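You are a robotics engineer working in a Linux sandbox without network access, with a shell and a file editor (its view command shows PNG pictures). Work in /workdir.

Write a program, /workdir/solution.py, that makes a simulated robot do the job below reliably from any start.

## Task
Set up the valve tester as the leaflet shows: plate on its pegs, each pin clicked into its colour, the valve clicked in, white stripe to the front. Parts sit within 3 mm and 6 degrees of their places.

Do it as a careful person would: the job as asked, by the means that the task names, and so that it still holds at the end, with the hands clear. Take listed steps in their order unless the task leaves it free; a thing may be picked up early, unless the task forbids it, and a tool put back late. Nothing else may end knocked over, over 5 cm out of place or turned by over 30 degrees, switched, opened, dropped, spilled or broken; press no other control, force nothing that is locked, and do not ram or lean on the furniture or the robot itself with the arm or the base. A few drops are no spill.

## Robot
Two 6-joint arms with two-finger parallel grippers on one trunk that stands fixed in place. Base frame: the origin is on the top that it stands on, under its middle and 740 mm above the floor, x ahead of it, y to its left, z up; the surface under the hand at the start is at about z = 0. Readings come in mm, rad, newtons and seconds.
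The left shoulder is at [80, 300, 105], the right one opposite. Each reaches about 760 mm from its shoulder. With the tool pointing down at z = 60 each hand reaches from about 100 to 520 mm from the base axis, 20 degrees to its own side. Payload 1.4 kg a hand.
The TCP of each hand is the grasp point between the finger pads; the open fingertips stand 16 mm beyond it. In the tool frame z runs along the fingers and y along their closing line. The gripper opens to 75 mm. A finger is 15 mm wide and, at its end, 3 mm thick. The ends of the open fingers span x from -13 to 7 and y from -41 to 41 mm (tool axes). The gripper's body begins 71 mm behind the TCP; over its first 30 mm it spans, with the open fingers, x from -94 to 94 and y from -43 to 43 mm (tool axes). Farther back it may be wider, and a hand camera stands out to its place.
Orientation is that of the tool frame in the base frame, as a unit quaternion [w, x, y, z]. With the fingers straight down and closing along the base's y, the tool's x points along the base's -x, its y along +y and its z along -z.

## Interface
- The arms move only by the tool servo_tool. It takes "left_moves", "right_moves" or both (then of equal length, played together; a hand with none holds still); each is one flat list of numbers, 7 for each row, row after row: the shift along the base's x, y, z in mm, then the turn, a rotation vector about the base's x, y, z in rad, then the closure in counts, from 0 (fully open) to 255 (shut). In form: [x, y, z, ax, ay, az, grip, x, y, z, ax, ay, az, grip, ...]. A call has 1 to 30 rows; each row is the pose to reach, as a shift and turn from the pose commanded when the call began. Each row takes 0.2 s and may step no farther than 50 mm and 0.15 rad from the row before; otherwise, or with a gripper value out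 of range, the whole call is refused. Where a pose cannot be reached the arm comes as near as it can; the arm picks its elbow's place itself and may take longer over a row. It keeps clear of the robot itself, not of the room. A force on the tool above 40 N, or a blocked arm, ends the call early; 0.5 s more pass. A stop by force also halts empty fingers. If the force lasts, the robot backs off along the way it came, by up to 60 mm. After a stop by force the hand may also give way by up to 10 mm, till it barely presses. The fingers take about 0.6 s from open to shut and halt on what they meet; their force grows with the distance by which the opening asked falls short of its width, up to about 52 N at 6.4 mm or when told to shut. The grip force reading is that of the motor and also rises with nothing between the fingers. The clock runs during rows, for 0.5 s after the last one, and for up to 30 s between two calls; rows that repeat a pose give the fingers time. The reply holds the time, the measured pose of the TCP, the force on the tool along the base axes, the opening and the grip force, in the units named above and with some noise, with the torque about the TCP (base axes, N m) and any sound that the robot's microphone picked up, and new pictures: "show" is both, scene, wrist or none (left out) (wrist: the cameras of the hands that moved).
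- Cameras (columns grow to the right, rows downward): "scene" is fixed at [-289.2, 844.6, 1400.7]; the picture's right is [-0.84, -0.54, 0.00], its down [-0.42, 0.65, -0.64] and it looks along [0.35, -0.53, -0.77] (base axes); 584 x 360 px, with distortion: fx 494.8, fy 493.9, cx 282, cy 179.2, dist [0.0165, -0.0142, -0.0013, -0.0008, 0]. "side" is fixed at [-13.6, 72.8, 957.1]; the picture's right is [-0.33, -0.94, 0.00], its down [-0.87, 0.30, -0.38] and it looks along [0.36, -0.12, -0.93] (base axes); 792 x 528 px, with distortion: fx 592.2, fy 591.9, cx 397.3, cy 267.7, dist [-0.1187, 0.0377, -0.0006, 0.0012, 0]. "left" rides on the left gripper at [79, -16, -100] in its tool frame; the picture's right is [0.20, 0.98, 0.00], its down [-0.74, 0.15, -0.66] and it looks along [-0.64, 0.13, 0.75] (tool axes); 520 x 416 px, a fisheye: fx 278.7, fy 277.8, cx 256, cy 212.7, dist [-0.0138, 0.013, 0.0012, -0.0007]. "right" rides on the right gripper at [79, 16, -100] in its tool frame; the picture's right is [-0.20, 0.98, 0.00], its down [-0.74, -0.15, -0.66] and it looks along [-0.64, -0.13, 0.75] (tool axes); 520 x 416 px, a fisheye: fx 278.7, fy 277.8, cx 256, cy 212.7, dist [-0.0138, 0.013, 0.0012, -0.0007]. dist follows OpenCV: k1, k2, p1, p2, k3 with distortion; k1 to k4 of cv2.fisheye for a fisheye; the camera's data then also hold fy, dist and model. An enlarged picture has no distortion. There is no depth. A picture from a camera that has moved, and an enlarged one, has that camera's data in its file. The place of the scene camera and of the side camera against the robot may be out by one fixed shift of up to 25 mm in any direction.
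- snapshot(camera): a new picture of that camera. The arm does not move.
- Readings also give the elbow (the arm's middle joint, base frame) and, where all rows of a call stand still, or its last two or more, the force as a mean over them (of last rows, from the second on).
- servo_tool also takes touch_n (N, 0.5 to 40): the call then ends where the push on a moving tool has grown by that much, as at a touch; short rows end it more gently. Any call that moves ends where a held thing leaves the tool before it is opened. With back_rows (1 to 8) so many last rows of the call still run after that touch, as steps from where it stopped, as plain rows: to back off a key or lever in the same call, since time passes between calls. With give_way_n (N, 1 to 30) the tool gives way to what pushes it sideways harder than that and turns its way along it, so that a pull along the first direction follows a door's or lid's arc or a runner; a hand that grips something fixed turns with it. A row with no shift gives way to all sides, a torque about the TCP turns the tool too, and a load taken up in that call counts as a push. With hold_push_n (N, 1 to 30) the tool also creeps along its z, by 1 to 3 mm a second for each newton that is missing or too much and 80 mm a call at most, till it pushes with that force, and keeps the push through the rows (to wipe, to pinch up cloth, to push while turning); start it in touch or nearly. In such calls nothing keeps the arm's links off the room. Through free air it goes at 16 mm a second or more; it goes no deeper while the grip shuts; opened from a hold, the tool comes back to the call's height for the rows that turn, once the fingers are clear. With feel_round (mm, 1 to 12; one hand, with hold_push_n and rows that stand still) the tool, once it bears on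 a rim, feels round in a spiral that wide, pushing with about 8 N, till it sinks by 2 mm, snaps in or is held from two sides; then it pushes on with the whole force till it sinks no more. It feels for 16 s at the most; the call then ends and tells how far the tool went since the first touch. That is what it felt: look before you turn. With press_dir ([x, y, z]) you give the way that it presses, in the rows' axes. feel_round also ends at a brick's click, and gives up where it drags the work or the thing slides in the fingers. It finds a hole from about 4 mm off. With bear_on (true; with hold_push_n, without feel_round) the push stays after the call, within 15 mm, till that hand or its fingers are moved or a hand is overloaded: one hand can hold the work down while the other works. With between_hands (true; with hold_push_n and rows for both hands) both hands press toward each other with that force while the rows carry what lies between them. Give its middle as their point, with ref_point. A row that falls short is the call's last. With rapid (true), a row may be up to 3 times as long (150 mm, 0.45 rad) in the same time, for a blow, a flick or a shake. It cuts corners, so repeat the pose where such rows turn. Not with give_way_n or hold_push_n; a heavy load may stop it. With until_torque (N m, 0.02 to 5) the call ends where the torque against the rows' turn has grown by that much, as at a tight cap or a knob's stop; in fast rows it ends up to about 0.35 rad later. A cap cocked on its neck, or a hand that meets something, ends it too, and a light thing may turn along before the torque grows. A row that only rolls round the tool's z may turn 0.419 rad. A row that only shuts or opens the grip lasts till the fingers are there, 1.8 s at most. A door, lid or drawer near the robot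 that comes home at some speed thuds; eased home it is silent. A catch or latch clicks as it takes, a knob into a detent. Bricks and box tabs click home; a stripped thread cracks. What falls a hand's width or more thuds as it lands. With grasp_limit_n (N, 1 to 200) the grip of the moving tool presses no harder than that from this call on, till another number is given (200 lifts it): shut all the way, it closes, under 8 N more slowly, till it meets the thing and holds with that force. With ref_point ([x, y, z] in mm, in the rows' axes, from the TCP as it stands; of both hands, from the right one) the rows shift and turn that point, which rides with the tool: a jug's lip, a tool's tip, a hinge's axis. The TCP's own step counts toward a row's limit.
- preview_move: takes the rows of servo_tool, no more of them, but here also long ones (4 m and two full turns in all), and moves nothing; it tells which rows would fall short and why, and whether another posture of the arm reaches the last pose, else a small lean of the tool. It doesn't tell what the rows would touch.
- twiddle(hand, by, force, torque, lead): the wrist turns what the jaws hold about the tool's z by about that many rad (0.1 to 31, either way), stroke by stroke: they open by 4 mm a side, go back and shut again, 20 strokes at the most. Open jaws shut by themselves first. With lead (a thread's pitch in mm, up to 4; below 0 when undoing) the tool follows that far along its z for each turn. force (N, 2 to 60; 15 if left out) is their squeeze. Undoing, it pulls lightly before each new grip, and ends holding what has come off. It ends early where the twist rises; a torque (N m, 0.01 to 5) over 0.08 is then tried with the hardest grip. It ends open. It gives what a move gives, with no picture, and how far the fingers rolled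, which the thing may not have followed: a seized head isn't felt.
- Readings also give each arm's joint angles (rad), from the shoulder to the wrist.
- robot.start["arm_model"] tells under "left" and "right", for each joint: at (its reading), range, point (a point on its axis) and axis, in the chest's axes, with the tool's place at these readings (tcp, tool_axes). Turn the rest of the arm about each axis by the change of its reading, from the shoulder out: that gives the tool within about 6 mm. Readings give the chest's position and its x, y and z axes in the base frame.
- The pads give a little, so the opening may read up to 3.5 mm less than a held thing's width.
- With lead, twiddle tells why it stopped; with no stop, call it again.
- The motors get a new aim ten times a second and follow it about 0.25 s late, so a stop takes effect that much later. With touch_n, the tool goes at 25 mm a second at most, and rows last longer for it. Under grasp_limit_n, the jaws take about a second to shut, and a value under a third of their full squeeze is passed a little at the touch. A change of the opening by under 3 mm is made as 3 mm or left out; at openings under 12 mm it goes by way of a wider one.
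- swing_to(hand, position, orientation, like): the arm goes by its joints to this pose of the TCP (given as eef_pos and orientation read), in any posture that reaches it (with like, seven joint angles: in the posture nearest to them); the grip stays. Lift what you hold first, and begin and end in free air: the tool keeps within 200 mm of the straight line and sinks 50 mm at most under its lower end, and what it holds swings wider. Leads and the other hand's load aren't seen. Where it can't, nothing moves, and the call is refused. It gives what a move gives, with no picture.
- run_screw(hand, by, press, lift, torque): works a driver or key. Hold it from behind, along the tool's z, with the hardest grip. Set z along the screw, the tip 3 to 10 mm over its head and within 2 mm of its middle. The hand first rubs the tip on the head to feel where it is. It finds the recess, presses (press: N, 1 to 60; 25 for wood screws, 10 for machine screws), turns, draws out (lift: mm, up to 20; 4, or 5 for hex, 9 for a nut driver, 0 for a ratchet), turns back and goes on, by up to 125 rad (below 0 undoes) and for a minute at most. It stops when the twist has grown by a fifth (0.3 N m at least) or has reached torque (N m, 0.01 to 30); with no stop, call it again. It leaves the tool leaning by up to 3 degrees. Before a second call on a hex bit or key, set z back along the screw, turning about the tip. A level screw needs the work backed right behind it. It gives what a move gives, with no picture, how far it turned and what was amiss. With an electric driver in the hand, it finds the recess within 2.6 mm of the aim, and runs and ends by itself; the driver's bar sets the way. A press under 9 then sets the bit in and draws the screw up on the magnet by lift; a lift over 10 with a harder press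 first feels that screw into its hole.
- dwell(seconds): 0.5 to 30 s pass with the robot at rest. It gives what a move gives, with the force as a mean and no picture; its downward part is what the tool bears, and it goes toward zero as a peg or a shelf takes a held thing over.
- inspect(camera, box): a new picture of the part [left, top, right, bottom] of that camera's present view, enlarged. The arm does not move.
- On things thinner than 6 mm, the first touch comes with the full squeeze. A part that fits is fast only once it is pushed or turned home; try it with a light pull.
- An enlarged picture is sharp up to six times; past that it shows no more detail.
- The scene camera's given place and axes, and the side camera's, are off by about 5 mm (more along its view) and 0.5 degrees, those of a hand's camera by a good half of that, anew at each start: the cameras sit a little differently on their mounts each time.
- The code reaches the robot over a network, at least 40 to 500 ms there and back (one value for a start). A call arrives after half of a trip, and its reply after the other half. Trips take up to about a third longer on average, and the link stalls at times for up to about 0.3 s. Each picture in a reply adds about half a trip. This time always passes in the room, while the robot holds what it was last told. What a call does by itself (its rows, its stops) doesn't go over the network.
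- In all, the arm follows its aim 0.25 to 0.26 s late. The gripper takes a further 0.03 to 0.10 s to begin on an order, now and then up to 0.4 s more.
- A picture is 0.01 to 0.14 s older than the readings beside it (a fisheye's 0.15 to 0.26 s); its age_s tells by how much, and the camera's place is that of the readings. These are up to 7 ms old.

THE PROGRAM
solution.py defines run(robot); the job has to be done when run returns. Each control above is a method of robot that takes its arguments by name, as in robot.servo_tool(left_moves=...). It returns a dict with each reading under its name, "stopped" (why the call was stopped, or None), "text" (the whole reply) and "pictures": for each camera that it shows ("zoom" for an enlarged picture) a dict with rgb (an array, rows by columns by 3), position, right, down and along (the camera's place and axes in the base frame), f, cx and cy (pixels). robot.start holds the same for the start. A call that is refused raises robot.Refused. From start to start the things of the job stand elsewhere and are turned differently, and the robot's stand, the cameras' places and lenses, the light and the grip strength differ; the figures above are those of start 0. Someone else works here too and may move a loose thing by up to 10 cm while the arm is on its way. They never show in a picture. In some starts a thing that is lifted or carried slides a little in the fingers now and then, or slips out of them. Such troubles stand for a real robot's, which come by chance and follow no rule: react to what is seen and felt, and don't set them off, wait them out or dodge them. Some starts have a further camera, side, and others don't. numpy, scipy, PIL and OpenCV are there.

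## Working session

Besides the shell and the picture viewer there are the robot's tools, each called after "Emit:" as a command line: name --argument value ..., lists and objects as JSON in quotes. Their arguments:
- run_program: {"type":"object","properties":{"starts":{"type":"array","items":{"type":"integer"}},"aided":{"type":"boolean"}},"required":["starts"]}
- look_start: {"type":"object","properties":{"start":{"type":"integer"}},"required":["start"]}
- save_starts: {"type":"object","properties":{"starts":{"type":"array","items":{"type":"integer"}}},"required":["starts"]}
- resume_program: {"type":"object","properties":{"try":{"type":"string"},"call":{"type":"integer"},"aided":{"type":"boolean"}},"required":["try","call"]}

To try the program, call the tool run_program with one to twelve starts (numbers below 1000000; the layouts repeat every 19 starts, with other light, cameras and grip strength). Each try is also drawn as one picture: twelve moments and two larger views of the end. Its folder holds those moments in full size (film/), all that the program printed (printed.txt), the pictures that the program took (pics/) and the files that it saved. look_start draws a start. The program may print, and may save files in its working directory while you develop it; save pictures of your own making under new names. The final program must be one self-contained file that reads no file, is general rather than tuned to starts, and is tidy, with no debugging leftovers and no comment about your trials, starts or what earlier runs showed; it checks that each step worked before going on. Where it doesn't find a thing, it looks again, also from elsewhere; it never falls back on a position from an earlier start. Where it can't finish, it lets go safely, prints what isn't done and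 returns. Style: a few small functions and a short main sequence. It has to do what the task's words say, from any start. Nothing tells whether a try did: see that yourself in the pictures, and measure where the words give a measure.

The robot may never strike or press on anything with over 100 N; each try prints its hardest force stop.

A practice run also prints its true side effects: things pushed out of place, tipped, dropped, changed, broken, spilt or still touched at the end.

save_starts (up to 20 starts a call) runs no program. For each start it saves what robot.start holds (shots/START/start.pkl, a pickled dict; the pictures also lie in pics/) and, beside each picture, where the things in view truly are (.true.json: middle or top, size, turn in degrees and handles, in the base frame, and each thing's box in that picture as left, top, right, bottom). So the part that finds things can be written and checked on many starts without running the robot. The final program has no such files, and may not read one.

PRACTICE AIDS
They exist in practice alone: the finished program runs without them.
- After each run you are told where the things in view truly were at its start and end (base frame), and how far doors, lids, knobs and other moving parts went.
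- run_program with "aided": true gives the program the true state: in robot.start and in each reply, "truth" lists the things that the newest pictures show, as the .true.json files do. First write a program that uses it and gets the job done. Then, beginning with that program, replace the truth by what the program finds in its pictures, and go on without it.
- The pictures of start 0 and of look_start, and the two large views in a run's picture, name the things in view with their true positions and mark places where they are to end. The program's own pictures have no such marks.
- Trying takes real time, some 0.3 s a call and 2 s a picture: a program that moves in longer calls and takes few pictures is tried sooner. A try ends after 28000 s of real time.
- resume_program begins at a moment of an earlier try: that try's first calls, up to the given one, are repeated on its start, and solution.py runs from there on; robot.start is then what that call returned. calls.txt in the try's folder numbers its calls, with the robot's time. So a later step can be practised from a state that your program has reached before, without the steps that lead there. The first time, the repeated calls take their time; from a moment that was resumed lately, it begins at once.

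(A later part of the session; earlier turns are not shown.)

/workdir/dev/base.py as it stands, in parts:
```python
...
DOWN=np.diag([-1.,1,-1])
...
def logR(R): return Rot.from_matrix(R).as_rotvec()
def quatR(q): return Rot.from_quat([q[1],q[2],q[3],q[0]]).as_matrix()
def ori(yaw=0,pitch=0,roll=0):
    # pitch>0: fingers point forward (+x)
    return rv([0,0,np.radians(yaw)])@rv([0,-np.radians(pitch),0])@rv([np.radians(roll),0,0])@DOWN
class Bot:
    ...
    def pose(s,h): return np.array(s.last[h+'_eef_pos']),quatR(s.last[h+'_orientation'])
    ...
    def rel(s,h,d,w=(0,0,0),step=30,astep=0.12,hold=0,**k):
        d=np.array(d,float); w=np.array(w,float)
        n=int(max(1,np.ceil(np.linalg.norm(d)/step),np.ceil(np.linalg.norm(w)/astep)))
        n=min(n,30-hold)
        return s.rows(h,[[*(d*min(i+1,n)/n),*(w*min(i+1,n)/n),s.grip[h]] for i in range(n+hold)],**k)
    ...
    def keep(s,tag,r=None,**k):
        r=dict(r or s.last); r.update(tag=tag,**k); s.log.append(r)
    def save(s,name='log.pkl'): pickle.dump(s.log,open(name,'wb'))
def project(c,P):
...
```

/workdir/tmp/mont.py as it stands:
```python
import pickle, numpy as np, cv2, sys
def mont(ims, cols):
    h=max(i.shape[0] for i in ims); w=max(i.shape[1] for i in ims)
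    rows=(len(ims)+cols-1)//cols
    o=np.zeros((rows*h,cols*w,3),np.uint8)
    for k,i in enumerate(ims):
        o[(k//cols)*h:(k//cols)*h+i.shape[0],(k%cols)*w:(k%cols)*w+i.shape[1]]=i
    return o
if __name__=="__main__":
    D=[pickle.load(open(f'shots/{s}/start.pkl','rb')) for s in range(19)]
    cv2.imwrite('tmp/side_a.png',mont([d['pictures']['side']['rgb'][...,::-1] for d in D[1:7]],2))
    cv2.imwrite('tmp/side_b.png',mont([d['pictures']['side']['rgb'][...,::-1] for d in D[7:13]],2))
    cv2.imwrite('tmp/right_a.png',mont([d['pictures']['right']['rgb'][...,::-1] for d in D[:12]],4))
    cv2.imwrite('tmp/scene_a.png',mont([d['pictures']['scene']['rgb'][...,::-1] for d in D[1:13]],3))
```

```bash
cd /workdir; head -c 5000 runs/003_start0/printed.txt; python3 -c "
import pickle
L=pickle.load(open('runs/003_start0/log.pkl','rb'))
for r in L:
    if r['tag']=='plain': print(r['hand'],r[r['hand']+'_eef_pos'],r[r['hand']+'_joint angles'], r['text'][:0])
print(L[1]['text'])
"
```

```text
/workdir/runs/003_start0 ['.link', 'solution.py', 'printed.txt', 'pics']
time: 2.6
left_eef_pos: [398.1, 294.1, 153.3]
left_orientation: [0.003, 0.001, 1.0, -0.006]
left_ft_force: [-5.6, -0.2, -3.3]
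left_torque: [0.02, -0.04, 0.0]
left_gripper_width: 75.0
left_gripper_force: 0.0
left_joint angles: [0.01, 0.443, 0.0, 1.168, 1.524, 1.559, 0.009]
left_elbow: [193.0, 299.1, 344.0]
left hand out of reach, approached as far as the arm can: row 2 (row 2: joint 4 at its end (1 is at the shoulder); short by 21.0 mm and 0.0 rad)
right_eef_pos: [397.3, -295.3, 154.3]
right_orientation: [0.004, 0.002, 1.0, 0.006]
right_ft_force: [-5.3, -0.1, -2.3]
right_torque: [0.02, -0.05, 0.0]
right_gripper_width: 75.0
right_gripper_force: 0.1
right_joint angles: [0.007, 0.44, 0.0, 1.168, 1.525, 1.559, 0.009]
right_elbow: [192.1, -299.1, 343.9]
left joints allow a turn about the tool's z of: [2.094, -2.094]
chest position: [0.1, -0.0, 105.1]
chest axes: [[1.0, 0.0, 0.0], [0.0, 1.0, 0.0], [0.0, 0.0, 1.0]]
right 0 err1 [  35.4 -262.2  -95.6] err2 [  34.7 -252.6  -95.4] [ 0.69 -0.46  0.  ] [3.3, -1.2, 1.2] 5.1 None
[425, 0, 519, 182] dict_keys(['stopped', 'text', '0.93 times; it has an f, cx and cy of its own', 'pictures']) 0.93 times; it has an f, cx and cy of its own {'position': array([ 317.6, -262.8,  254.1]), 'right': array([0.2 , 0.98, 0.01]), 'down': array([ 0.73, -0.16,  0.66]), 'along': array([ 0.65, -0.12, -0.75]), 'f': 257.9, 'cx': -33.2, 'cy': 552.7, 'age_s': 0.196}
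right 1 err1 [  61.5 -185.3  -76.1] err2 [  59.3 -176.5  -73. ] [ 0.8  -0.46  0.23] [6.6, 0.4, 1.1] 8.4 None
right 2 err1 [  20.5 -195.3  -20.7] err2 [  13.5 -167.4  -19.9] [ 1.03 -0.69 -0.11] [-2.0, -1.6, -3.3] 12.2 None
right 3 err1 [  12.2 -122.9  -59.8] err2 [  11.7 -119.3  -58.4] [  1.35  -0.63 -37.94] [-6.7, -3.2, -6.3] 15.6 None
right 4 err1 [   9.6 -180.5  -58.1] err2 [   8.8 -172.6  -55.5] [ 0.86 -2.15 29.88] [-2.8, -2.2, -2.4] 19.1 None
right 5 err1 [  28.4 -140.8  -65.4] err2 [  27.9 -138.9  -65.3] [  1.36 -21.95  -0.24] [-1.9, -0.3, -1.4] 22.5 None
right 6 err1 [-3.7  0.4 -4.9] err2 [1.7 1.9 0.1] [-0.05 -0.39 -0.36] [3.2, 2.7, 1.9] 27.2 None
right 7 err1 [-15.8  44.5 -14. ] err2 [-14.8  42.6 -13.7] [ 10.84 -11.27 -46.9 ] [-0.3, 0.9, -0.6] 31.4 None
right 8 err1 [-0.4 -2.3 -3.6] err2 [ 0.5 -0.8 -0.3] [0.01 0.   0.04] [2.9, 2.3, 2.3] 35.7 None
right 9 err1 [-15.3 -42.8 -42.1] err2 [-15.4 -42.6 -41.8] [ 25.1  -19.5   33.55] [1.7, -0.1, 0.3] 39.6 None
right 10 err1 [-15.3 -42.6 -22. ] err2 [-15.3 -42.6 -22. ] [-14.08 -30.7   30.35] [0.6, 0.9, 1.0] 43.1 None
right 11 err1 [-15.4 -43.  -33.6] err2 [-16.  -42.2 -33.3] [  2.91 -15.23  30.47] [-1.9, -2.5, -1.2] 46.5 None
left 0 err1 [ 36.7 305.3 -96.5] err2 [ 34.  294.7 -97.6] [-0.69  0.   -0.34] [4.6, 0.0, 1.9] 51.0 None
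[0, 0, 47, 180] dict_keys(['stopped', 'text', '0.93 times; it has an f, cx and cy of its own', 'pictures']) 0.93 times; it has an f, cx and cy of its own {'position': array([316.7, 255.1, 252.6]), 'right': array([-0.2 ,  0.98, -0.01]), 'down': array([0.74, 0.16, 0.65]), 'along': array([ 0.64,  0.12, -0.76]), 'f': 260.5, 'cx': 558.3, 'cy': 558.3, 'age_s': 0.237}
left 1 err1 [ 58.9 216.7 -72.3] err2 [ 55.2 207.8 -71.1] [-0.8  -0.57  0.23] [7.0, 0.7, 2.2] 54.6 None
left 2 err1 [ 21.2 247.7 -21.3] err2 [ 16.2 221.2 -20.3] [-0.92 -0.69 -0.23] [-1.5, 1.1, -1.7] 58.1 None
left 3 err1 [ 15.1 173.  -59.2] err2 [ 12.9 164.6 -58.4] [-1.53 -0.81 36.9 ] [-2.0, 1.0, -1.6] 61.5 None
left 4 err1 [ 12.  226.6 -56.5] err2 [ 10.5 217.6 -55.2] [ -0.55  -2.43 -31.37] [-4.3, 2.0, -2.6] 64.9 None
left 5 err1 [ 30.3 186.2 -64.7] err2 [ 29.4 184.3 -64.9] [ -1.43 -22.18  -0.8 ] [-4.4, 1.4, -3.4] 68.6 None
left 6 err1 [ 17.4  63.8 -19.4] err2 [ 17.3  63.6 -19.2] [ 0.23  8.52 -0.66] [0.0, 1.7, -1.8] 72.6 None
left 7 err1 [-13.1  -6.6 -49. ] err2 [-13.1  -6.7 -48.9] [-7.89 -9.6  78.45] [-0.1, 0.1, -0.8] 76.0 None
left 8 err1 [  6.8  33.3 -19.2] err2 [  6.8  33.3 -19.1] [ 5.62 12.54 43.58] [-0.1, 0.6, -1.7] 79.5 None
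left 9 err1 [-12.9  93.4 -78.9] err2 [-12.9  93.4 -78.8] [-20.23 -21.13  -1.64] [-1.7, 0.3, -2.3] 82.9 None
left 10 err1 [-10.3  85.  -44.9] err2 [-11.3  83.4 -46.7] [ 17.01 -21.17  -0.9 ] [-3.7, 3.0, -4.4] 86.5 None
left 11 err1 [-11.   82.4 -57.2] err2 [-11.1  82.5 -56.9] [ -2.98 -11.13  -1.49] [-3.8, 2.7, -3.6] 90.0 None
right [396.7, -277.6, 154.6] [0.054, 0.438, 0.0, 1.169, 1.525, 1.559, 0.054] 
right [391.3, -261.5, 157.0] [0.096, 0.422, 0.0, 1.183, 1.527, 1.557, 0.093] 
right [375.5, -192.4, 160.1] [0.284, 0.407, 0.0, 1.19, 1.527, 1.557, 0.286] 
right [373.7, -184.3, 161.6] [0.312, 0.407, 0.0, 1.183, 1.529, 1.56, 0.276] 
right [370.8, -167.6, 164.5] [0.353, 0.407, 0.0, 1.171, 1.527, 1.559, 0.354] 
right [369.9, -163.9, 164.7] [0.361, 0.407, 0.0, 1.169, 1.525, 1.559, 0.365] 
right [333.7, -53.1, 200.1] [0.766, 0.309, 0.0, 1.154, 1.417, 1.815, 0.738] 
right [347.2, -82.4, 216.3] [0.675, 0.368, 0.0, 0.998, 1.522, 1.655, 0.093] 
right [342.5, -85.8, 199.7] [0.637, 0.117, 0.0, 1.417, 1.175, 1.508, -0.136] 
right [346.6, -67.6, 218.2] [0.698, 0.396, 0.0, 0.951, 1.527, 1.635, 0.108] 
right [346.7, -67.6, 218.0] [0.695, 0.396, 0.0, 0.951, 1.527, 1.634, 0.126] 
right [346.0, -67.2, 216.7] [0.695, 0.401, 0.0, 0.949, 1.531, 1.634, 0.15] 
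left [396.0, 269.7, 152.4] [0.075, 0.445, 0.0, 1.169, 1.527, 1.559, 0.068] 
left [387.2, 242.8, 158.9] [0.147, 0.412, 0.0, 1.189, 1.527, 1.559, 0.15] 
left [378.2, 196.2, 159.7] [0.274, 0.415, 0.0, 1.182, 1.529, 1.559, 0.271] 
left [374.9, 179.6, 161.6] [0.325, 0.417, 0.0, 1.169, 1.529, 1.559, 0.271] 
left [372.5, 162.6, 164.8] [0.368, 0.419, 0.0, 1.15, 1.531, 1.566, 0.344] 
left [371.4, 159.3, 165.1] [0.375, 0.419, 0.0, 1.15, 1.531, 1.564, 0.358] 
left [349.3, 68.6, 180.8] [0.66, 0.419, 0.0, 1.073, 1.492, 1.695, 0.639] 
left [348.9, 68.3, 181.1] [0.661, 0.419, 0.0, 1.072, 1.492, 1.695, 0.628] 
left [348.8, 68.3, 180.9] [0.661, 0.419, 0.0, 1.072, 1.492, 1.695, 0.628] 
left [349.1, 68.4, 181.2] [0.661, 0.419, 0.0, 1.07, 1.491, 1.693, 0.627] 
left [350.7, 58.4, 193.3] [0.658, 0.447, 0.0, 0.983, 1.525, 1.646, 0.628] 
left [350.9, 57.5, 193.1] [0.66, 0.449, 0.0, 0.979, 1.527, 1.646, 0.628] 
time: 5.1
left_eef_pos: [398.3, 294.0, 153.4]
left_orientation: [0.003, 0.001, 1.0, -0.006]
left_ft_force: [-5.7, -0.8, -3.1]
left_torque: [-0.01, -0.04, 0.0]
left_gripper_width: 75.0
left_gripper_force: 0.1
left_joint angles: [0.01, 0.443, 0.0, 1.166, 1.524, 1.559, 0.009]
left_elbow: [192.8, 299.1, 342.9]
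right_eef_pos: [396.7, -277.6, 154.6]
right_orientation: [0.004, 0.0, 1.0, 0.006]
right_ft_force: [3.3, -1.2, 1.2]
right_torque: [0.03, -0.03, 0.02]
right_gripper_width: 75.0
right_gripper_force: 0.1
right_joint angles: [0.054, 0.438, 0.0, 1.169, 1.525, 1.559, 0.054]
right_elbow: [192.1, -293.2, 343.9]
right hand out of reach, approached as far as the arm can: row 1 (row 1: joint 4 at its end (1 is at the shoulder); short by 19.0 mm and 0.0 rad)
right joints allow a turn about the tool's z of: [2.094, -2.094]
chest position: [0.1, -0.0, 105.1]
chest axes: [[1.0, 0.0, 0.0], [0.0, 1.0, 0.0], [0.0, 0.0, 1.0]]
```

```bash
cd /workdir; cat >> dev/base.py <<'E'
def rod(a,t):
    K=np.array([[0,-a[2],a[1]],[a[2],0,-a[0]],[-a[1],a[0],0]])
    return np.eye(3)+np.sin(t)*K+(1-np.cos(t))*K@K
class Kin:
    J=[0,1,3,4,5,6]
    def __init__(s,start,h):
        m=start['arm_model'][h]; s.at=np.array(m['at'])[s.J]; s.rng=np.array(m['range'])[s.J]
        c=np.array(start['chest position'])
        s.pt=np.array(m['point'])[s.J]+c; s.ax=np.array(m['axis'])[s.J]; s.ax/=np.linalg.norm(s.ax,axis=1)[:,None]
        s.p0=np.array(m['tcp'])+c; s.R0=Rot.from_matrix(np.array(m['tool_axes']).T).as_matrix()
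    def fk(s,q,jac=False):
        R=np.eye(3); t=np.zeros(3); A=[];P=[]
        for a,p,d in zip(s.ax,s.pt,q-s.at):
            A.append(R@a); P.append(R@p+t); Q=rod(a,d); t=t+R@(p-Q@p); R=R@Q
        p=R@s.p0+t; R=R@s.R0
        if not jac: return p,R
        A=np.array(A);P=np.array(P)
        return p,R,np.r_[np.cross(A,p-P).T,A.T],P
    def ik(s,p,R,q=None):
        q=s.at.copy() if q is None else q.copy()
        for i in range(40):
            p1,R1,J,_=s.fk(q,True); e=np.r_[p-p1,200*logR(R@R1.T)]
            if np.abs(e).max()<.02: break
            J=J.copy(); J[3:]*=200
            dq=np.linalg.solve(J.T@J+25*np.eye(6),J.T@e); q=q+dq*min(1,.5/np.abs(dq).max())
        m=np.minimum(q-s.rng[:,0],s.rng[:,1]-q).min()
        return q,(m if np.abs(e).max()<.5 else -9)
E
cat > tmp/reach.py <<'E'
import sys; sys.path.insert(0,'dev')
from base import *
d=pickle.load(open('shots/0/start.pkl','rb'))
k=Kin(d,'right')
L=pickle.load(open('runs/003_start0/log.pkl','rb'))
for r in L[1:24:4]:
    p,R=k.fk(np.array(r['right_joint angles'])[k.J]); print(p-r['right_eef_pos'],np.degrees(logR(R@quatR(r['right_orientation']).T)))
for pitch in (0,5,10,20,30,45,-10,-20):
    out=[]
    for r in range(120,560,40):
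        zs=[z for z in range(10,500,5) if k.ik(np.array([60+r,-300,z]),ori(0,pitch))[1]>0]
        out.append(f"{r}:{min(zs)}-{max(zs)}" if zs else f"{r}:-")
    print(pitch,*out)
E
time python3 tmp/reach.py
```

```text
[ 0.02  0.13 -0.01] [ 0.01 -0.05 -0.  ]
[ 0.16 -0.18  0.16] [ 0.01 -0.05  0.  ]
[ 0.03  0.42 -0.2 ] [-0.02  0.1   0.07]
[ 0.12  0.43 -0.18] [0.12 0.   0.12]
[0.01 0.32 0.07] [-0.01 -0.03  0.03]
[-0.1  -0.03  0.22] [ 0.07 -0.06  0.  ]
0 120:10-155 160:10-170 200:10-175 240:10-175 280:10-170 320:10-160 360:10-140 400:10-110 440:10-65 480:- 520:-
5 120:10-170 160:10-185 200:10-195 240:10-195 280:10-195 320:10-185 360:10-165 400:10-140 440:10-105 480:10-40 520:-
10 120:10-180 160:10-200 200:10-210 240:10-215 280:10-215 320:10-205 360:10-195 400:10-170 440:10-140 480:10-85 520:-
20 120:10-210 160:10-230 200:10-250 240:10-255 280:10-260 320:10-255 360:10-245 400:10-225 440:10-200 480:10-160 520:10-100
30 120:10-240 160:10-270 200:10-290 240:10-300 280:10-305 320:10-305 360:10-295 400:10-280 440:10-260 480:10-225 520:10-175
45 120:30-310 160:10-340 200:10-360 240:10-370 280:10-375 320:10-375 360:10-370 400:10-355 440:10-335 480:10-305 520:10-270
-10 120:10-135 160:10-145 200:10-145 240:10-140 280:10-130 320:10-110 360:10-80 400:10-40 440:- 480:- 520:-
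-20 120:10-120 160:10-120 200:10-115 240:10-105 280:10-85 320:10-55 360:10-10 400:- 440:- 480:- 520:-
real	1m1.970s
user	1m1.861s
sys	0m0.089s
```

```bash
cd /workdir; cat >> dev/base.py <<'E'
LIM=np.array([[-2.58,2.58],[-1.53,2.05],[0.04,3.05],[-1.53,1.53],[-1.53,1.53],[-2.05,2.05]])
WT=np.array([44.6,0,165.8]); L1,L2,L3=264.0,252.2,74.2
def Rz(a): return rod((0,0,1),a)
def Ry(a): return rod((0,1,0),a)
def Rx(a): return rod((1,0,0),a)
def aik(h,p,R):
    W=p-R@WT-[60,300 if h=='left' else -300,105]
    az=np.arctan2(W[1],W[0]); M=Rz(-az)@R
    pit=np.arctan2(M[0,2],-M[2,2]); side=np.arcsin(np.clip(M[1,2],-1,1))
    N=(Ry(-pit)@Rx(side)).T@M@DOWN; roll=np.arctan2(N[1,0],N[0,0])
    r=np.hypot(W[0],W[1])-20-L3*np.sin(pit); z=W[2]+L3*np.cos(pit)
    c=(r*r+z*z-L1**2-L2**2)/(2*L1*L2)
    if abs(c)>1: return None,-9
    b=np.arccos(c); a=np.arctan2(r,z)-np.arctan2(L2*np.sin(b),L1+L2*np.cos(b))
    q=np.array([az,a,b+0.2402,np.pi-pit-a-b-0.2402,side,roll])
    return q,np.minimum(q-LIM[:,0],LIM[:,1]-q).min()
def afk(h,q):
    az,a,b,w,side,roll=q; b=b-0.2402; pit=np.pi-a-b-0.2402-w
    r=20+L1*np.sin(a)+L2*np.sin(a+b)+L3*np.sin(pit); z=L1*np.cos(a)+L2*np.cos(a+b)-L3*np.cos(pit)
    R=Rz(az)@Ry(-pit)@Rx(side)@Rz(roll)@DOWN
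    return Rz(az)@[r,0,z]+[60,300 if h=='left' else -300,105]+R@WT,R
def jgo(b,h,p,R,**k):
    p0,R0=b.pose(h); q0,_=aik(h,p0,R0); q1,m=aik(h,np.array(p,float),R); assert m>0,(p,m)
    n=int(max(1,np.ceil(np.linalg.norm(p-p0)/25),np.ceil(np.abs(q1-q0).max()/.08),np.ceil(np.linalg.norm(logR(R@R0.T))/.1))); n=min(n,28)
    rows=[]
    for i in range(1,n+1):
        pi,Ri=afk(h,q0+(q1-q0)*i/n); rows.append([*(pi-p0),*logR(Ri@R0.T),b.grip[h]])
    return b.rows(h,rows+[rows[-1]]*k.pop('hold',0),**k)
def camof(h,p,R):
    s=1 if h=='right' else -1
    return dict(position=p+R@[79,16*s,-100],right=R@[-.2*s,.98,0],down=R@[-.74,-.15*s,-.66],along=R@[-.64,-.13*s,.75],f=278.7,fy=277.8,cx=256,cy=212.7,dist=[-0.0138,0.013,0.0012,-0.0007],model='fisheye')
E
cat > tmp/t.py <<'E'
import sys; sys.path.insert(0,'dev')
from base import *
L=pickle.load(open('runs/003_start0/log.pkl','rb'))
for r in L[1::6]:
    h=r['hand']; p,R=np.array(r[h+'_eef_pos']),quatR(r[h+'_orientation'])
    q,m=aik(h,p,R); p1,R1=afk(h,q); print(h,np.round(q,3).tolist(),r[h+'_joint angles'],np.abs(p1-p).max(),np.abs(R1-R).max())
    c=r['pictures'][h]; print('  ',R.T@(c['position']-p), (R.T@c['right']).round(3).tolist(),(R.T@c['down']).round(3).tolist())
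E
python3 tmp/t.py
cat > dev/e2.py <<'E'
def run(robot):
    b=Bot(robot); b.keep('start')
    tr={t['name']:t for t in robot.start['truth']} if isinstance(robot.start['truth'],list) else robot.start['truth']
    T=np.array(tr['card valve tester']['centre']); T[2]=95
    b.rel('right',[-5,0,45],[0,-.15,0]); b.rel('left',[-5,0,45],[0,-.15,0])
    for h,sg in (('right',-1),('left',1)): jgo(b,h,np.array([330,sg*300,260.]),ori(0,30))
    rng=np.random.default_rng(1)
    for h,sg in (('right',-1),('left',1)):
        n=0
        while n<16:
            p=T+[rng.uniform(-200,30),sg*rng.uniform(-60,220),rng.uniform(70,230)]
            R=ori(-sg*rng.uniform(-30,140),rng.uniform(-30,50),rng.uniform(-25,25))
            q,m=aik(h,p,R)
            if m<.08: continue
            c=camof(h,p,R)
            uv=project(c,T+np.array([[10,80,0],[10,-80,0],[-70,80,0],[-70,-80,0]]))
            if uv[:,1].min()<10 or uv[:,1].max()>175 or uv[:,0].min()<70 or uv[:,0].max()>450 or c['position'][2]<T[2]+110: continue
            q0,_=aik(h,*b.pose(h)); ps=[afk(h,q0+(q-q0)*t) for t in np.linspace(0,1,10)]
            if min(x[0][2] for x in ps)<T[2]+65 or max(x[0][0] for x in ps)>T[0]+60: continue
            n+=1
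            jgo(b,h,p,R,hold=2,show='wrist'); b.keep('plain',hand=h)
            print(h,n,p,q,'err',b.pose(h)[0]-p,np.degrees(logR(b.pose(h)[1]@R.T)),b.last[h+'_ft_force'],b.last['time'],b.last['stopped'])
            c=b.last['pictures'][h]
            uv=project(c,T+np.array([[90,125,0],[90,-125,0],[-90,125,0],[-90,-125,0]]))
            box=[int(max(0,uv[:,0].min())),int(max(0,uv[:,1].min())),int(min(519,uv[:,0].max())),int(min(415,uv[:,1].max()))]
            r=robot.inspect(camera=h,box=box); b.keep('zoom',r,hand=h,box=box)
        jgo(b,h,np.array([330,sg*300,260.]),ori(0,30))
    b.save()
E
cat dev/base.py dev/e2.py > solution.py
```

```text
right [0.054, 0.442, 1.164, 1.527, 0.012, -0.054] [0.054, 0.438, 0.0, 1.169, 1.525, 1.559, 0.054] 5.684341886080802e-14 4.440892098500626e-16
   [ 78.3   16.   -99.94] [-0.202, 0.979, -0.0] [-0.739, -0.153, -0.656]
right [0.311, 0.411, 1.178, 1.529, 0.012, -0.275] [0.312, 0.407, 0.0, 1.183, 1.529, 1.56, 0.276] 5.684341886080802e-14 3.434752482434078e-16
   [  78.52   15.96 -100.09] [-0.201, 0.98, 0.001] [-0.739, -0.151, -0.657]
right [0.764, 0.312, 1.149, 1.421, -0.246, -0.738] [0.766, 0.309, 0.0, 1.154, 1.417, 1.815, 0.738] 7.815970093361102e-14 2.220446049250313e-16
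   [ 78.29  15.86 -99.64] [-0.202, 0.979, -0.001] [-0.74, -0.153, -0.655]
right [0.697, 0.398, 0.948, 1.526, -0.065, -0.109] [0.698, 0.396, 0.0, 0.951, 1.527, 1.635, 0.108] 5.684341886080802e-14 2.220446049250313e-16
   [ 78.26  15.63 -99.85] [-0.202, 0.979, 0.001] [-0.74, -0.152, -0.654]
left [-0.075, 0.448, 1.166, 1.527, -0.012, 0.069] [0.075, 0.445, 0.0, 1.169, 1.527, 1.559, 0.068] 8.526512829121202e-14 3.3306690738754696e-16
   [  79.21  -16.28 -100.01] [0.203, 0.979, 0.001] [-0.739, 0.154, -0.656]
left [-0.324, 0.42, 1.166, 1.529, -0.013, 0.27] [0.325, 0.417, 0.0, 1.169, 1.529, 1.559, 0.271] 2.842170943040401e-14 3.3306690738754696e-16
   [  79.3   -16.45 -100.01] [0.202, 0.979, 0.0] [-0.739, 0.153, -0.656]
left [-0.658, 0.423, 1.067, 1.493, 0.123, 0.637] [0.66, 0.419, 0.0, 1.073, 1.492, 1.695, 0.639] 7.105427357601002e-14 1.1102230246251565e-16
   [ 79.41 -16.29 -99.95] [0.204, 0.979, -0.0] [-0.739, 0.154, -0.656]
left [-0.66, 0.42, 1.069, 1.49, 0.122, 0.626] [0.661, 0.419, 0.0, 1.07, 1.491, 1.693, 0.627] 5.684341886080802e-14 2.220446049250313e-16
   [  79.4   -16.14 -100.34] [0.203, 0.979, 0.0] [-0.739, 0.153, -0.656]
```

Emit:
run_program --starts '[0,3,9]' --aided true

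```text
start 0: the program ran to its end; ended at 171 s after 70 calls; force stops 0; side effects: none; picture: runs/004_start0/film.png
truly, at the start (base frame, mm): punched test plate middle [353.0, 255.0, 21.0], turned -70.0 degrees; red pin middle [283.0, -239.0, 17.0], turned 102.0 degrees; blue pin middle [342.0, -280.0, 34.0], turned -90.0 degrees; black pin middle [292.0, -305.0, 34.0], turned -90.0 degrees; green pin middle [278.0, -204.0, 17.0], turned 35.0 degrees; yellow pin middle [342.0, -230.0, 34.0], turned -90.0 degrees; red based valve middle [422.0, -250.0, 67.0], turned -65.0 degrees; card valve tester middle [362.0, -25.0, 58.0], turned -90.0 degrees; blue job board middle [357.0, -25.0, 16.0], turned -90.0 degrees; valve tester leaflet middle [619.0, 1.0, 133.0], turned -92.0 degrees
truly, at the end (base frame, mm): punched test plate middle [353.0, 255.0, 21.0], turned -70.0 degrees; red pin middle [283.0, -239.0, 17.0], turned 102.0 degrees; blue pin middle [342.0, -280.0, 34.0], turned -90.0 degrees; black pin middle [292.0, -305.0, 34.0], turned -90.0 degrees; green pin middle [278.0, -204.0, 17.0], turned 35.0 degrees; yellow pin middle [342.0, -230.0, 34.0], turned -90.0 degrees; red based valve middle [422.0, -250.0, 67.0], turned -65.0 degrees; card valve tester middle [362.0, -25.0, 58.0], turned -90.0 degrees; blue job board middle [357.0, -25.0, 16.0], turned -90.0 degrees; valve tester leaflet middle [619.0, 1.0, 133.0], turned -92.0 degrees
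4.38 221.31] [ 0.93 -0.44  1.9   0.99  0.05  0.63] err [1.85 0.28 0.69] [-0.4  -0.3  -0.77] [0.4, 3.2, 2.3] 84.8 None
right 16 [244.28 -87.   211.97] [ 0.73 -0.3   1.81  1.08  0.4   0.75] err [ 0.92  0.1  -0.87] [ 1.01 -0.39 -0.27] [-2.6, -0.5, -2.5] 88.3 None
left 1 [278.22 166.48 247.39] [-0.38 -0.43  1.78  1.1  -0.28 -0.07] err [2.98 4.12 0.31] [0.19 0.14 1.32] [2.9, 1.1, 3.0] 96.3 None
left 2 [163.07 151.6  230.95] [-1.21 -0.83  2.04  1.16  0.44  0.75] err [-1.47 -3.2   2.35] [-0.68 -0.48 -1.23] [1.3, -0.3, 2.9] 100.9 None
left 3 [242.95  45.54 207.27] [-0.88 -0.28  1.85  0.87 -0.05  0.27] err [-5.35  4.76 -6.17] [ 1.32 -0.12  0.2 ] [-1.9, 0.6, -2.6] 104.6 None
left 4 [281.64 -66.46 192.54] [-1.11  0.56  0.84  1.45  0.38  0.67] err [ 4.26 -2.34  7.36] [-1.34 -0.29 -0.6 ] [0.1, 3.5, -2.1] 109.9 None
left 5 [226.19 -71.89 203.12] [-1.36  0.38  1.15  1.28  0.69  0.64] err [ 1.61 -1.01 -7.72] [0.91 0.49 0.69] [-0.3, -4.3, 3.3] 113.3 None
left 6 [216.65 139.81 247.31] [-0.74 -0.58  1.86  1.12 -0.17 -0.35] err [-0.85 -0.01  4.19] [-0.4   0.06  0.33] [0.1, -1.1, 3.3] 118.4 None
left 7 [208.44 187.67 294.12] [-0.8  -0.61  1.66  1.33  0.24  0.26] err [ 1.06 -2.97 -2.42] [-0.18 -0.43 -0.91] [0.8, -0.4, -2.6] 122.3 None
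left 8 [300.43 178.85 204.43] [-0.16 -0.15  1.72  1.35 -0.73 -1.13] err [-0.73  1.65  4.57] [ 0.33 -0.91  0.65] [-0.9, -2.2, -0.3] 128.4 None
left 9 [175.48 155.55 223.29] [-0.93 -0.55  1.85  1.34  0.17  0.55] err [-1.28  0.65 -1.69] [-0.73  0.53 -0.14] [1.8, -0.4, 2.5] 135.0 None
left 10 [348.02 -15.25 178.74] [-0.79  0.49  0.99  1.32  0.04  0.53] err [-2.52  1.75  2.36] [ 0.32 -0.99  0.07] [-4.1, 3.9, -2.8] 140.3 None
left 11 [181.14  44.33 269.8 ] [-1.23 -0.08  1.33  1.43  0.09 -0.36] err [ 3.86 -4.13 -1.8 ] [-0.32  0.81  0.72] [1.3, 0.0, 0.8] 145.4 None
left 12 [202.17  49.57 244.38] [-1.2  -0.13  1.5   1.33  0.43  0.72] err [-2.77  1.93 -1.68] [ 1.18  0.73 -0.98] [1.0, -3.0, 3.5] 150.6 None
left 13 [185.99 138.78 299.13] [-1.2  -0.54  1.62  1.36  0.52  0.66] err [ 0.41 -1.08  1.07] [-0.75 -0.01  0.2 ] [-1.9, -0.5, 2.7] 154.1 None
left 14 [320.36  96.79 189.56] [-0.5  -0.02  1.65  1.05 -0.35 -0.06] err [-2.56  2.51 -0.66] [ 0.4  -0.39  0.58] [-3.0, 0.5, -2.4] 158.7 None
left 15 [320.38  46.37 224.48] [-0.68  0.08  1.4   1.14 -0.08  0.42] err [4.22 0.13 2.52] [-0.94 -0.39 -0.44] [-3.5, 3.1, -3.6] 162.3 None
left 16 [269.19  62.09 259.09] [-1.04  0.06  1.27  1.42  0.51  0.54] err [ 1.51 -3.19 -7.99] [0.98 0.85 0.08] [1.1, -0.8, -1.0] 166.4 None

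start 3: the program ran to its end; ended at 126 s after 70 calls; force stops 0; side effects: none; picture: runs/004_start3/film.png
truly, at the start (base frame, mm): punched test plate middle [357.0, 287.0, 21.0], turned -86.0 degrees; red pin middle [292.0, -205.0, 34.0], turned -90.0 degrees; blue pin middle [342.0, -230.0, 34.0], turned -90.0 degrees; black pin middle [295.0, -275.0, 17.0], turned 40.0 degrees; green pin middle [292.0, -155.0, 34.0], turned -90.0 degrees; yellow pin middle [342.0, -180.0, 34.0], turned -90.0 degrees; red based valve middle [422.0, -200.0, 67.0], turned -65.0 degrees; card valve tester middle [362.0, 25.0, 58.0], turned -90.0 degrees; blue job board middle [357.0, 25.0, 16.0], turned -90.0 degrees; valve tester leaflet middle [618.0, -2.0, 133.0], turned -91.0 degrees
truly, at the end (base frame, mm): punched test plate middle [357.0, 287.0, 21.0], turned -86.0 degrees; red pin middle [292.0, -205.0, 34.0], turned -90.0 degrees; blue pin middle [342.0, -230.0, 34.0], turned -90.0 degrees; black pin middle [295.0, -275.0, 17.0], turned 40.0 degrees; green pin middle [292.0, -155.0, 34.0], turned -90.0 degrees; yellow pin middle [342.0, -180.0, 34.0], turned -90.0 degrees; red based valve middle [422.0, -200.0, 67.0], turned -65.0 degrees; card valve tester middle [362.0, 25.0, 58.0], turned -90.0 degrees; blue job board middle [357.0, 25.0, 16.0], turned -90.0 degrees; valve tester leaflet middle [618.0, -2.0, 133.0], turned -91.0 degrees
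36 254.11] [ 1.16  0.38  0.89  1.38 -0.45 -0.65] err [-1.37 -1.06  8.39] [ 0.12 -0.82  0.28] [-1.5, -5.0, -5.1] 65.4 None
right 16 [235.75 -44.38 221.31] [ 1.06 -0.29  1.81  0.93 -0.03  0.53] err [ 0.05  0.68 -3.21] [-0.46 -0.39 -0.46] [0.3, 3.0, 2.2] 69.5 None
left 1 [177.44 132.81 237.07] [-0.85 -0.79  2.05  1.   -0.06  0.25] err [0.96 6.99 2.63] [ 0.64 -1.03  0.93] [2.1, 0.9, 2.8] 76.6 None
left 2 [333.29 154.57 236.44] [-0.33 -0.33  1.81  0.93 -0.47 -0.76] err [-4.89 -2.67 -4.94] [ 0.45  1.71 -0.12] [-3.1, -0.9, -2.6] 80.3 None
left 3 [171.71 143.32 282.79] [-1.13 -0.57  1.67  1.4   0.4   0.86] err [ 4.99 -3.82  0.01] [ 0.45 -0.47 -0.56] [2.4, 1.1, -2.4] 85.6 None
left 4 [278.22 216.48 247.39] [-0.11 -0.44  1.77  1.2  -0.44 -0.3 ] err [-3.42  3.42  5.91] [-0.15 -0.47  1.06] [-1.6, -1.6, 1.2] 89.7 None
left 5 [163.07 201.6  230.95] [-0.78 -0.98  2.06  1.21  0.13  0.45] err [ 1.03 -1.1  -0.85] [ 0.14  0.35 -0.82] [1.6, 0.3, 2.5] 92.8 None
left 6 [242.95  95.54 207.27] [-0.73 -0.41  1.93  0.93 -0.15  0.15] err [-0.15  4.46 -5.37] [0.25 0.05 1.01] [-2.2, 0.4, -3.5] 95.5 None
left 7 [281.64 -16.46 192.54] [-1.05  0.32  1.19  1.31  0.36  0.61] err [ 2.56 -3.14  5.66] [-1.21 -0.21 -1.06] [-1.5, 5.1, -4.5] 98.5 None
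left 8 [226.19 -21.89 203.12] [-1.33  0.16  1.43  1.19  0.68  0.6 ] err [-0.49 -1.81 -4.62] [1.42 0.48 0.38] [0.5, -5.4, 2.4] 100.6 None
left 9 [216.65 189.81 247.31] [-0.41 -0.65  1.87  1.26 -0.39 -0.61] err [ 2.35 -0.31  6.49] [-1.26 -0.95  0.48] [0.4, -2.2, 1.7] 105.0 None
left 10 [208.44 237.67 294.12] [-0.31 -0.69  1.67  1.37 -0.11 -0.09] err [-1.14 -2.77 -6.62] [-0.77  1.03 -1.2 ] [0.1, -1.9, -1.2] 107.5 None
left 11 [175.48 205.55 223.29] [-0.63 -0.67  1.89  1.39  0.03  0.29] err [-1.28  1.65  8.01] [-0.56 -1.13  0.44] [1.0, 1.9, 2.6] 109.6 None
left 12 [348.02  34.75 178.74] [-0.7   0.33  1.23  1.25  0.01  0.44] err [-3.22  9.35 -4.34] [ 1.96  0.66 -0.07] [-4.2, 4.3, -2.7] 113.3 None
left 13 [202.17  99.57 244.38] [-1.11 -0.3   1.63  1.34  0.39  0.63] err [  3.43 -11.47   0.12] [-1.25  0.49 -0.38] [0.4, -1.7, 2.8] 116.0 None
left 14 [185.99 188.78 299.13] [-0.96 -0.68  1.67  1.37  0.36  0.47] err [1.11 2.82 2.97] [-0.23 -0.93  0.68] [-1.8, -1.6, 3.1] 118.3 None
left 15 [320.36 146.79 189.56] [-0.34 -0.08  1.7   1.12 -0.42 -0.21] err [-4.16  2.81 -0.96] [ 1.08  0.09 -0.16] [-1.3, -1.4, 1.3] 121.4 None
left 16 [320.38  96.37 224.48] [-0.55 -0.03  1.5   1.16 -0.15  0.3 ] err [ 0.22 -1.17 -3.18] [-0.91  0.29 -0.68] [-3.4, 2.1, -3.3] 123.8 None

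start 9: the program ran to its end; ended at 122 s after 70 calls; force stops 0; side effects: none; picture: runs/004_start9/film.png
truly, at the start (base frame, mm): punched test plate middle [307.0, 187.0, 21.0], turned -86.0 degrees; red pin middle [242.0, -305.0, 34.0], turned -90.0 degrees; blue pin middle [292.0, -330.0, 34.0], turned -90.0 degrees; black pin middle [242.0, -355.0, 34.0], turned -90.0 degrees; green pin middle [257.0, -241.0, 17.0], turned 69.0 degrees; yellow pin middle [292.0, -280.0, 34.0], turned -90.0 degrees; red based valve middle [372.0, -300.0, 67.0], turned -65.0 degrees; card valve tester middle [312.0, -75.0, 58.0], turned -90.0 degrees; blue job board middle [307.0, -75.0, 16.0], turned -90.0 degrees; valve tester leaflet middle [560.0, -75.0, 133.0], turned -90.0 degrees
truly, at the end (base frame, mm): punched test plate middle [307.0, 187.0, 21.0], turned -86.0 degrees; red pin middle [242.0, -305.0, 34.0], turned -90.0 degrees; blue pin middle [292.0, -330.0, 34.0], turned -90.0 degrees; black pin middle [242.0, -355.0, 34.0], turned -90.0 degrees; green pin middle [257.0, -241.0, 17.0], turned 69.0 degrees; yellow pin middle [292.0, -280.0, 34.0], turned -90.0 degrees; red based valve middle [372.0, -300.0, 67.0], turned -65.0 degrees; card valve tester middle [312.0, -75.0, 58.0], turned -90.0 degrees; blue job board middle [307.0, -75.0, 16.0], turned -90.0 degrees; valve tester leaflet middle [560.0, -75.0, 133.0], turned -90.0 degrees
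246.39] [ 0.73 -0.12  1.46  1.43  0.09  0.89] err [-3.75 -1.14 -0.39] [0.57 0.47 0.81] [-1.8, -2.5, -3.7] 59.4 None
right 16 [ 192.95 -145.54  207.27] [ 1.23 -0.44  1.9   1.32 -0.61 -0.66] err [2.95 1.14 2.33] [-0.76  0.88 -0.25] [1.0, 2.3, 2.4] 64.5 None
left 1 [166.65  89.81 247.31] [-1.21 -0.54  1.85  1.09  0.15 -0.  ] err [0.75 2.39 1.79] [-0.39  0.26  0.61] [1.8, -0.6, 3.4] 72.6 None
left 2 [250.43 128.85 204.43] [-0.44 -0.34  1.88  1.15 -0.64 -0.79] err [ 1.97 -0.95  3.77] [-0.58 -1.79 -0.22] [-0.2, -0.8, 1.2] 75.7 None
left 3 [125.48 105.55 223.29] [-1.37 -0.43  1.78  1.4   0.37  0.96] err [-1.58 -1.55 -8.39] [-0.1   1.37 -0.2 ] [1.6, -0.3, -3.0] 81.2 None
left 4 [298.02 -65.25 178.74] [-0.96  0.53  0.93  1.35  0.09  0.69] err [-2.52  4.05  6.16] [-0.48 -1.32  0.45] [-4.0, 4.4, -3.4] 84.9 None
left 5 [152.17  -0.43 244.38] [-1.43  0.04  1.33  1.45  0.51  0.96] err [ 4.73 -4.77 -5.78] [ 0.15  1.22 -0.11] [-0.1, -4.7, 3.3] 87.4 None
left 6 [270.36  46.79 189.56] [-0.74 -0.09  1.72  0.98 -0.24  0.17] err [-1.66  1.61  1.94] [ 0.24 -0.09  0.59] [2.3, -2.7, 2.3] 90.5 None
left 7 [270.38  -3.63 224.48] [-0.91  0.08  1.4   1.14  0.03  0.61] err [-1.18  1.33  2.22] [-0.97 -0.47 -0.92] [-1.6, 4.3, -3.6] 92.8 None
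left 8 [227.27 -26.38 195.62] [-1.19 -0.05  1.7   0.85  0.1  -0.39] err [ 0.13 -0.22 -2.42] [0.13 0.42 0.86] [2.6, -3.0, 3.7] 96.5 None
left 9 [174.39  47.24 273.  ] [-1.19 -0.31  1.59  1.16  0.06 -0.04] err [ 3.61 -1.94 -2.7 ] [ 0.66 -1.21 -0.03] [0.6, -0.3, -2.2] 98.6 None
left 10 [227.87  80.11 248.06] [-0.92 -0.4   1.78  1.03 -0.09 -0.37] err [-2.57  1.99  5.84] [-0.01  0.55  0.17] [0.0, -1.4, 2.0] 100.7 None
left 11 [339.74  26.06 231.13] [-0.69  0.07  1.42  1.03 -0.38 -0.7 ] err [-4.64  0.44 -3.93] [-0.1  -0.15  0.21] [-3.7, 0.9, -3.2] 103.0 None
left 12 [158.11  35.43 305.57] [-1.3  -0.15  1.29  1.38  0.2   0.23] err [ 5.39 -3.33 -2.57] [-0.37  0.11 -0.88] [2.0, -0.1, -1.5] 106.5 None
left 13 [290.93 113.33 277.04] [-0.39 -0.01  1.31  1.44 -0.64 -0.44] err [-1.83  3.37  5.66] [ 0.07 -0.78  0.78] [-3.6, -0.5, -2.2] 109.8 None
left 14 [144.14  71.74 313.62] [-1.38 -0.45  1.56  1.23  0.35  0.46] err [ 1.46 -0.74 -0.72] [ 0.16  0.57 -0.46] [1.3, -1.4, 3.4] 113.5 None
left 15 [255.39 121.49 201.17] [-0.53 -0.02  1.57  1.4  -0.29  0.17] err [-0.99 -1.39 -0.37] [ 0.15 -0.63  0.62] [-3.6, 0.9, -3.2] 116.8 None
left 16 [267.39  23.04 236.47] [-0.77  0.22  1.16  1.43 -0.25  0.34] err [-0.29  2.66  1.33] [-1.06  0.27 -0.51] [-3.1, 3.2, -4.6] 119.1 None
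```

```bash
cd /workdir; cat > tmp/t.py <<'E'
import sys; sys.path.insert(0,'dev'); sys.path.insert(0,'tmp')
from base import *
from mont import mont
L=pickle.load(open('runs/004_start0/log.pkl','rb'))
Z=[r['pictures']['zoom'] for r in L if r['tag']=='zoom']
print([(z['rgb'].shape[:2],z['f']) for z in Z[:8]])
cv2.imwrite('tmp/a.png',mont([z['rgb'][...,::-1] for z in Z[:3]+Z[16:19]],3))
P=[r['pictures'][r['hand']] for r in L if r['tag']=='plain']
print(P[0]['along'],Z[0]['along'],P[0]['position'],Z[0]['position'])
E
python3 tmp/t.py
```

```text
[((520, 520), 470.8), ((520, 520), 508.9), ((520, 520), 513.3), ((520, 520), 492.9), ((520, 520), 367.2), ((520, 520), 529.4), ((520, 520), 566.8), ((520, 520), 562.2)]
[ 0.81  0.51 -0.28] [ 0.81  0.51 -0.28] [ 87.5 -97.5 298.5] [ 87.5 -97.5 298.5]
```

View /workdir/tmp/a.png

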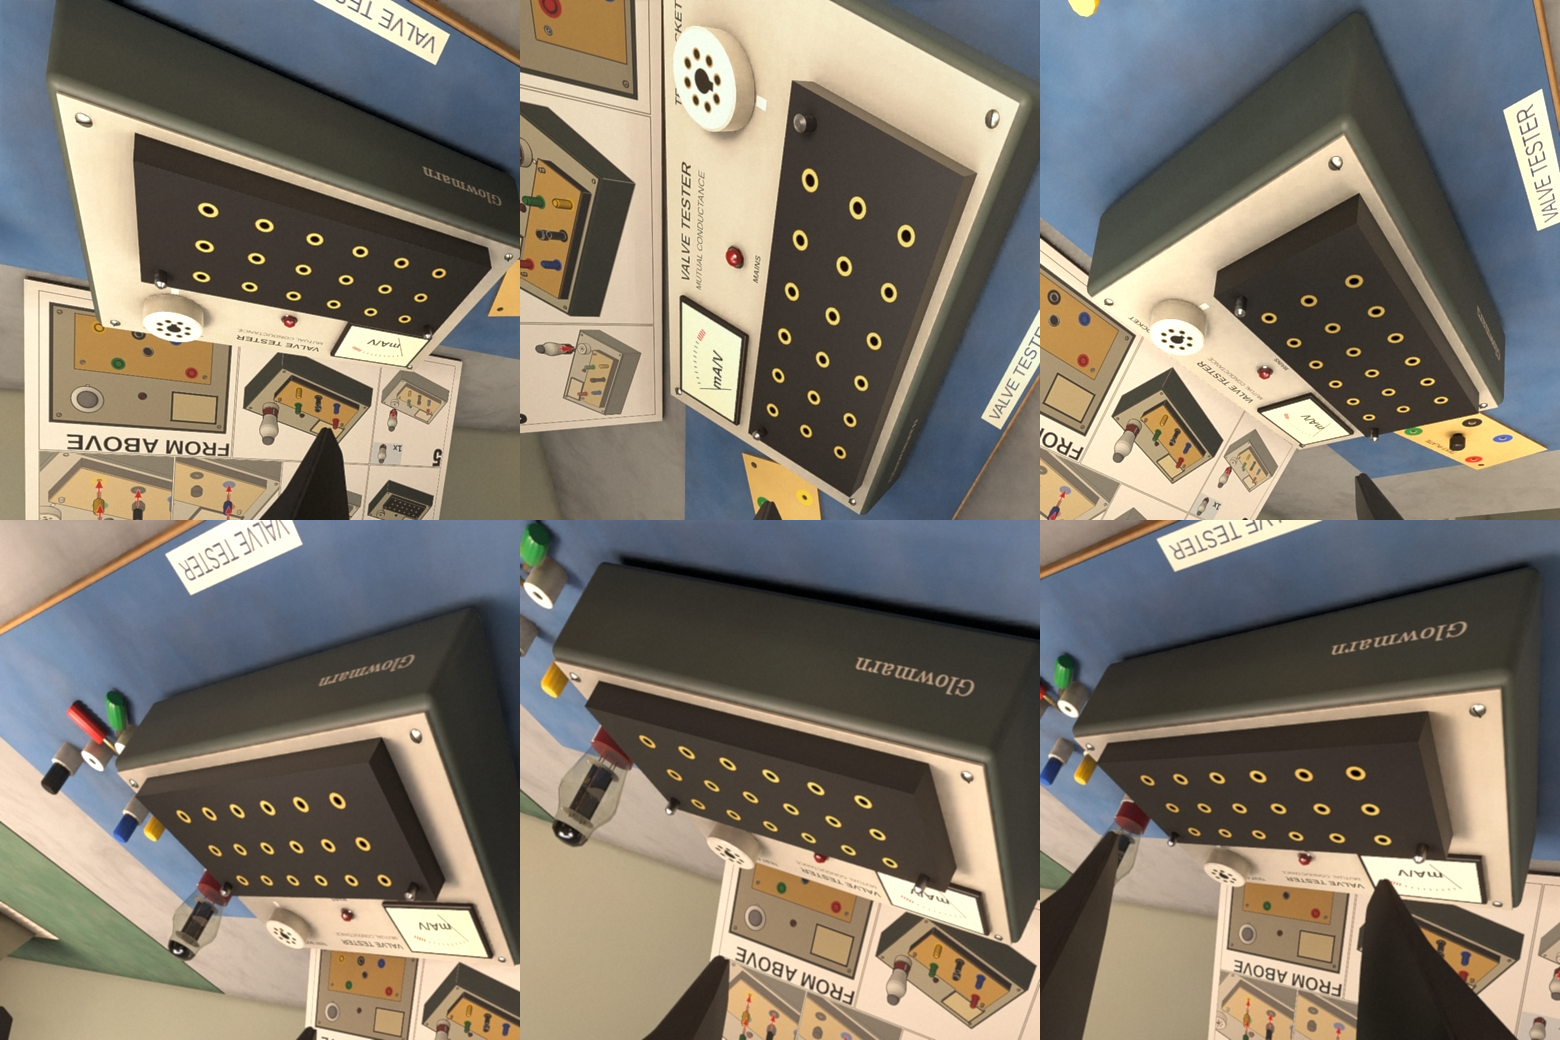

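```bash
cd /workdir; cat >> dev/base.py <<'E'
def rays(c,uv):
    xy=(np.atleast_2d(uv).astype(float)-[c['cx'],c['cy']])/[c['f'],c.get('fy',c['f'])]
    if c.get('model')=='fisheye':
        td=np.hypot(*xy.T)+1e-9; t=td.copy(); k=c['dist']
        for _ in range(6): t=td/(1+k[0]*t**2+k[1]*t**4+k[2]*t**6+k[3]*t**8)
        d=np.c_[xy*(np.sin(t)/td)[:,None],np.cos(t)]
    else:
        if 'dist' in c: xy=cv2.undistortPoints(xy[:,None],np.eye(3),np.array(c['dist']))[:,0]
        d=np.c_[xy,np.ones(len(xy))]; d/=np.linalg.norm(d,axis=1)[:,None]
    return d@np.array([c['right'],c['down'],c['along']])
def onz(c,uv,z):
    d=rays(c,uv); return c['position']+d*((z-c['position'][2])/d[:,2])[:,None]
E
cat > tmp/t.py <<'E'
import sys,json; sys.path.insert(0,'dev'); sys.path.insert(0,'tmp')
from base import *
def load(f):
    c=json.load(open(f+'.json')); c={k:(np.array(v) if isinstance(v,list) else v) for k,v in c.items()}; c['rgb']=cv2.imread(f+'.png')[...,::-1]; return c
c=load('runs/002_start0/pics/002_zoom')
J=[(270,283),(516,204),(302,376),(552,294)]
print(onz(c,J,95)); 
print('pegs',onz(c,[(227,282),(551,179)],104))
print('block',onz(c,[(203,273),(560,161),(620,304),(252,428)],95))
print('panel',onz(c,[(113,163),(550,30),(671,312),(207,463)],82))
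print('screws',onz(c,[(132,171),(541,45),(650,302),(219,443)],82))
print('socket',onz(c,[(499,94)],95))
c=load('runs/002_start0/pics/003_zoom')
P=onz(c,[(216,308),(336,365),(442,288),(546,213),(426,160),(511,90),(170,330),(515,58),(626,200),(240,479)],14)
print((P-[353,255,0])@Rz(np.radians(-70)))
E
python3 tmp/t.py
```

```text
[[ 357.85   23.51   95.  ]
 [ 358.59 -108.38   95.  ]
 [ 305.22   23.49   95.  ]
 [ 305.89 -108.17   95.  ]]
pegs [[ 361.49   44.06  104.  ]
 [ 362.07 -128.17  104.  ]]
block [[ 374.11   53.73   95.  ]
 [ 374.18 -138.32   95.  ]
 [ 289.69 -138.37   95.  ]
 [ 287.52   54.7    95.  ]]
panel [[ 455.55   80.03   82.  ]
 [ 455.68 -164.39   82.  ]
 [ 281.73 -164.36   82.  ]
 [ 282.     80.6    82.  ]]
screws [[ 447.8    71.9    82.  ]
 [ 448.57 -156.54   82.  ]
 [ 290.3  -156.34   82.  ]
 [ 289.94   72.07   82.  ]]
socket [[ 421.32 -122.01   95.  ]]
[[-49.33  28.73  14.  ]
 [-23.56 -23.9   14.  ]
 [ 29.12 -23.79  14.  ]
 [ 82.01 -23.89  14.  ]
 [ 55.58  28.59  14.  ]
 [102.25  32.46  14.  ]
 [-69.28  32.65  14.  ]
 [112.12  43.9   14.  ]
 [111.88 -40.62  14.  ]
 [-79.81 -39.75  14.  ]]
```

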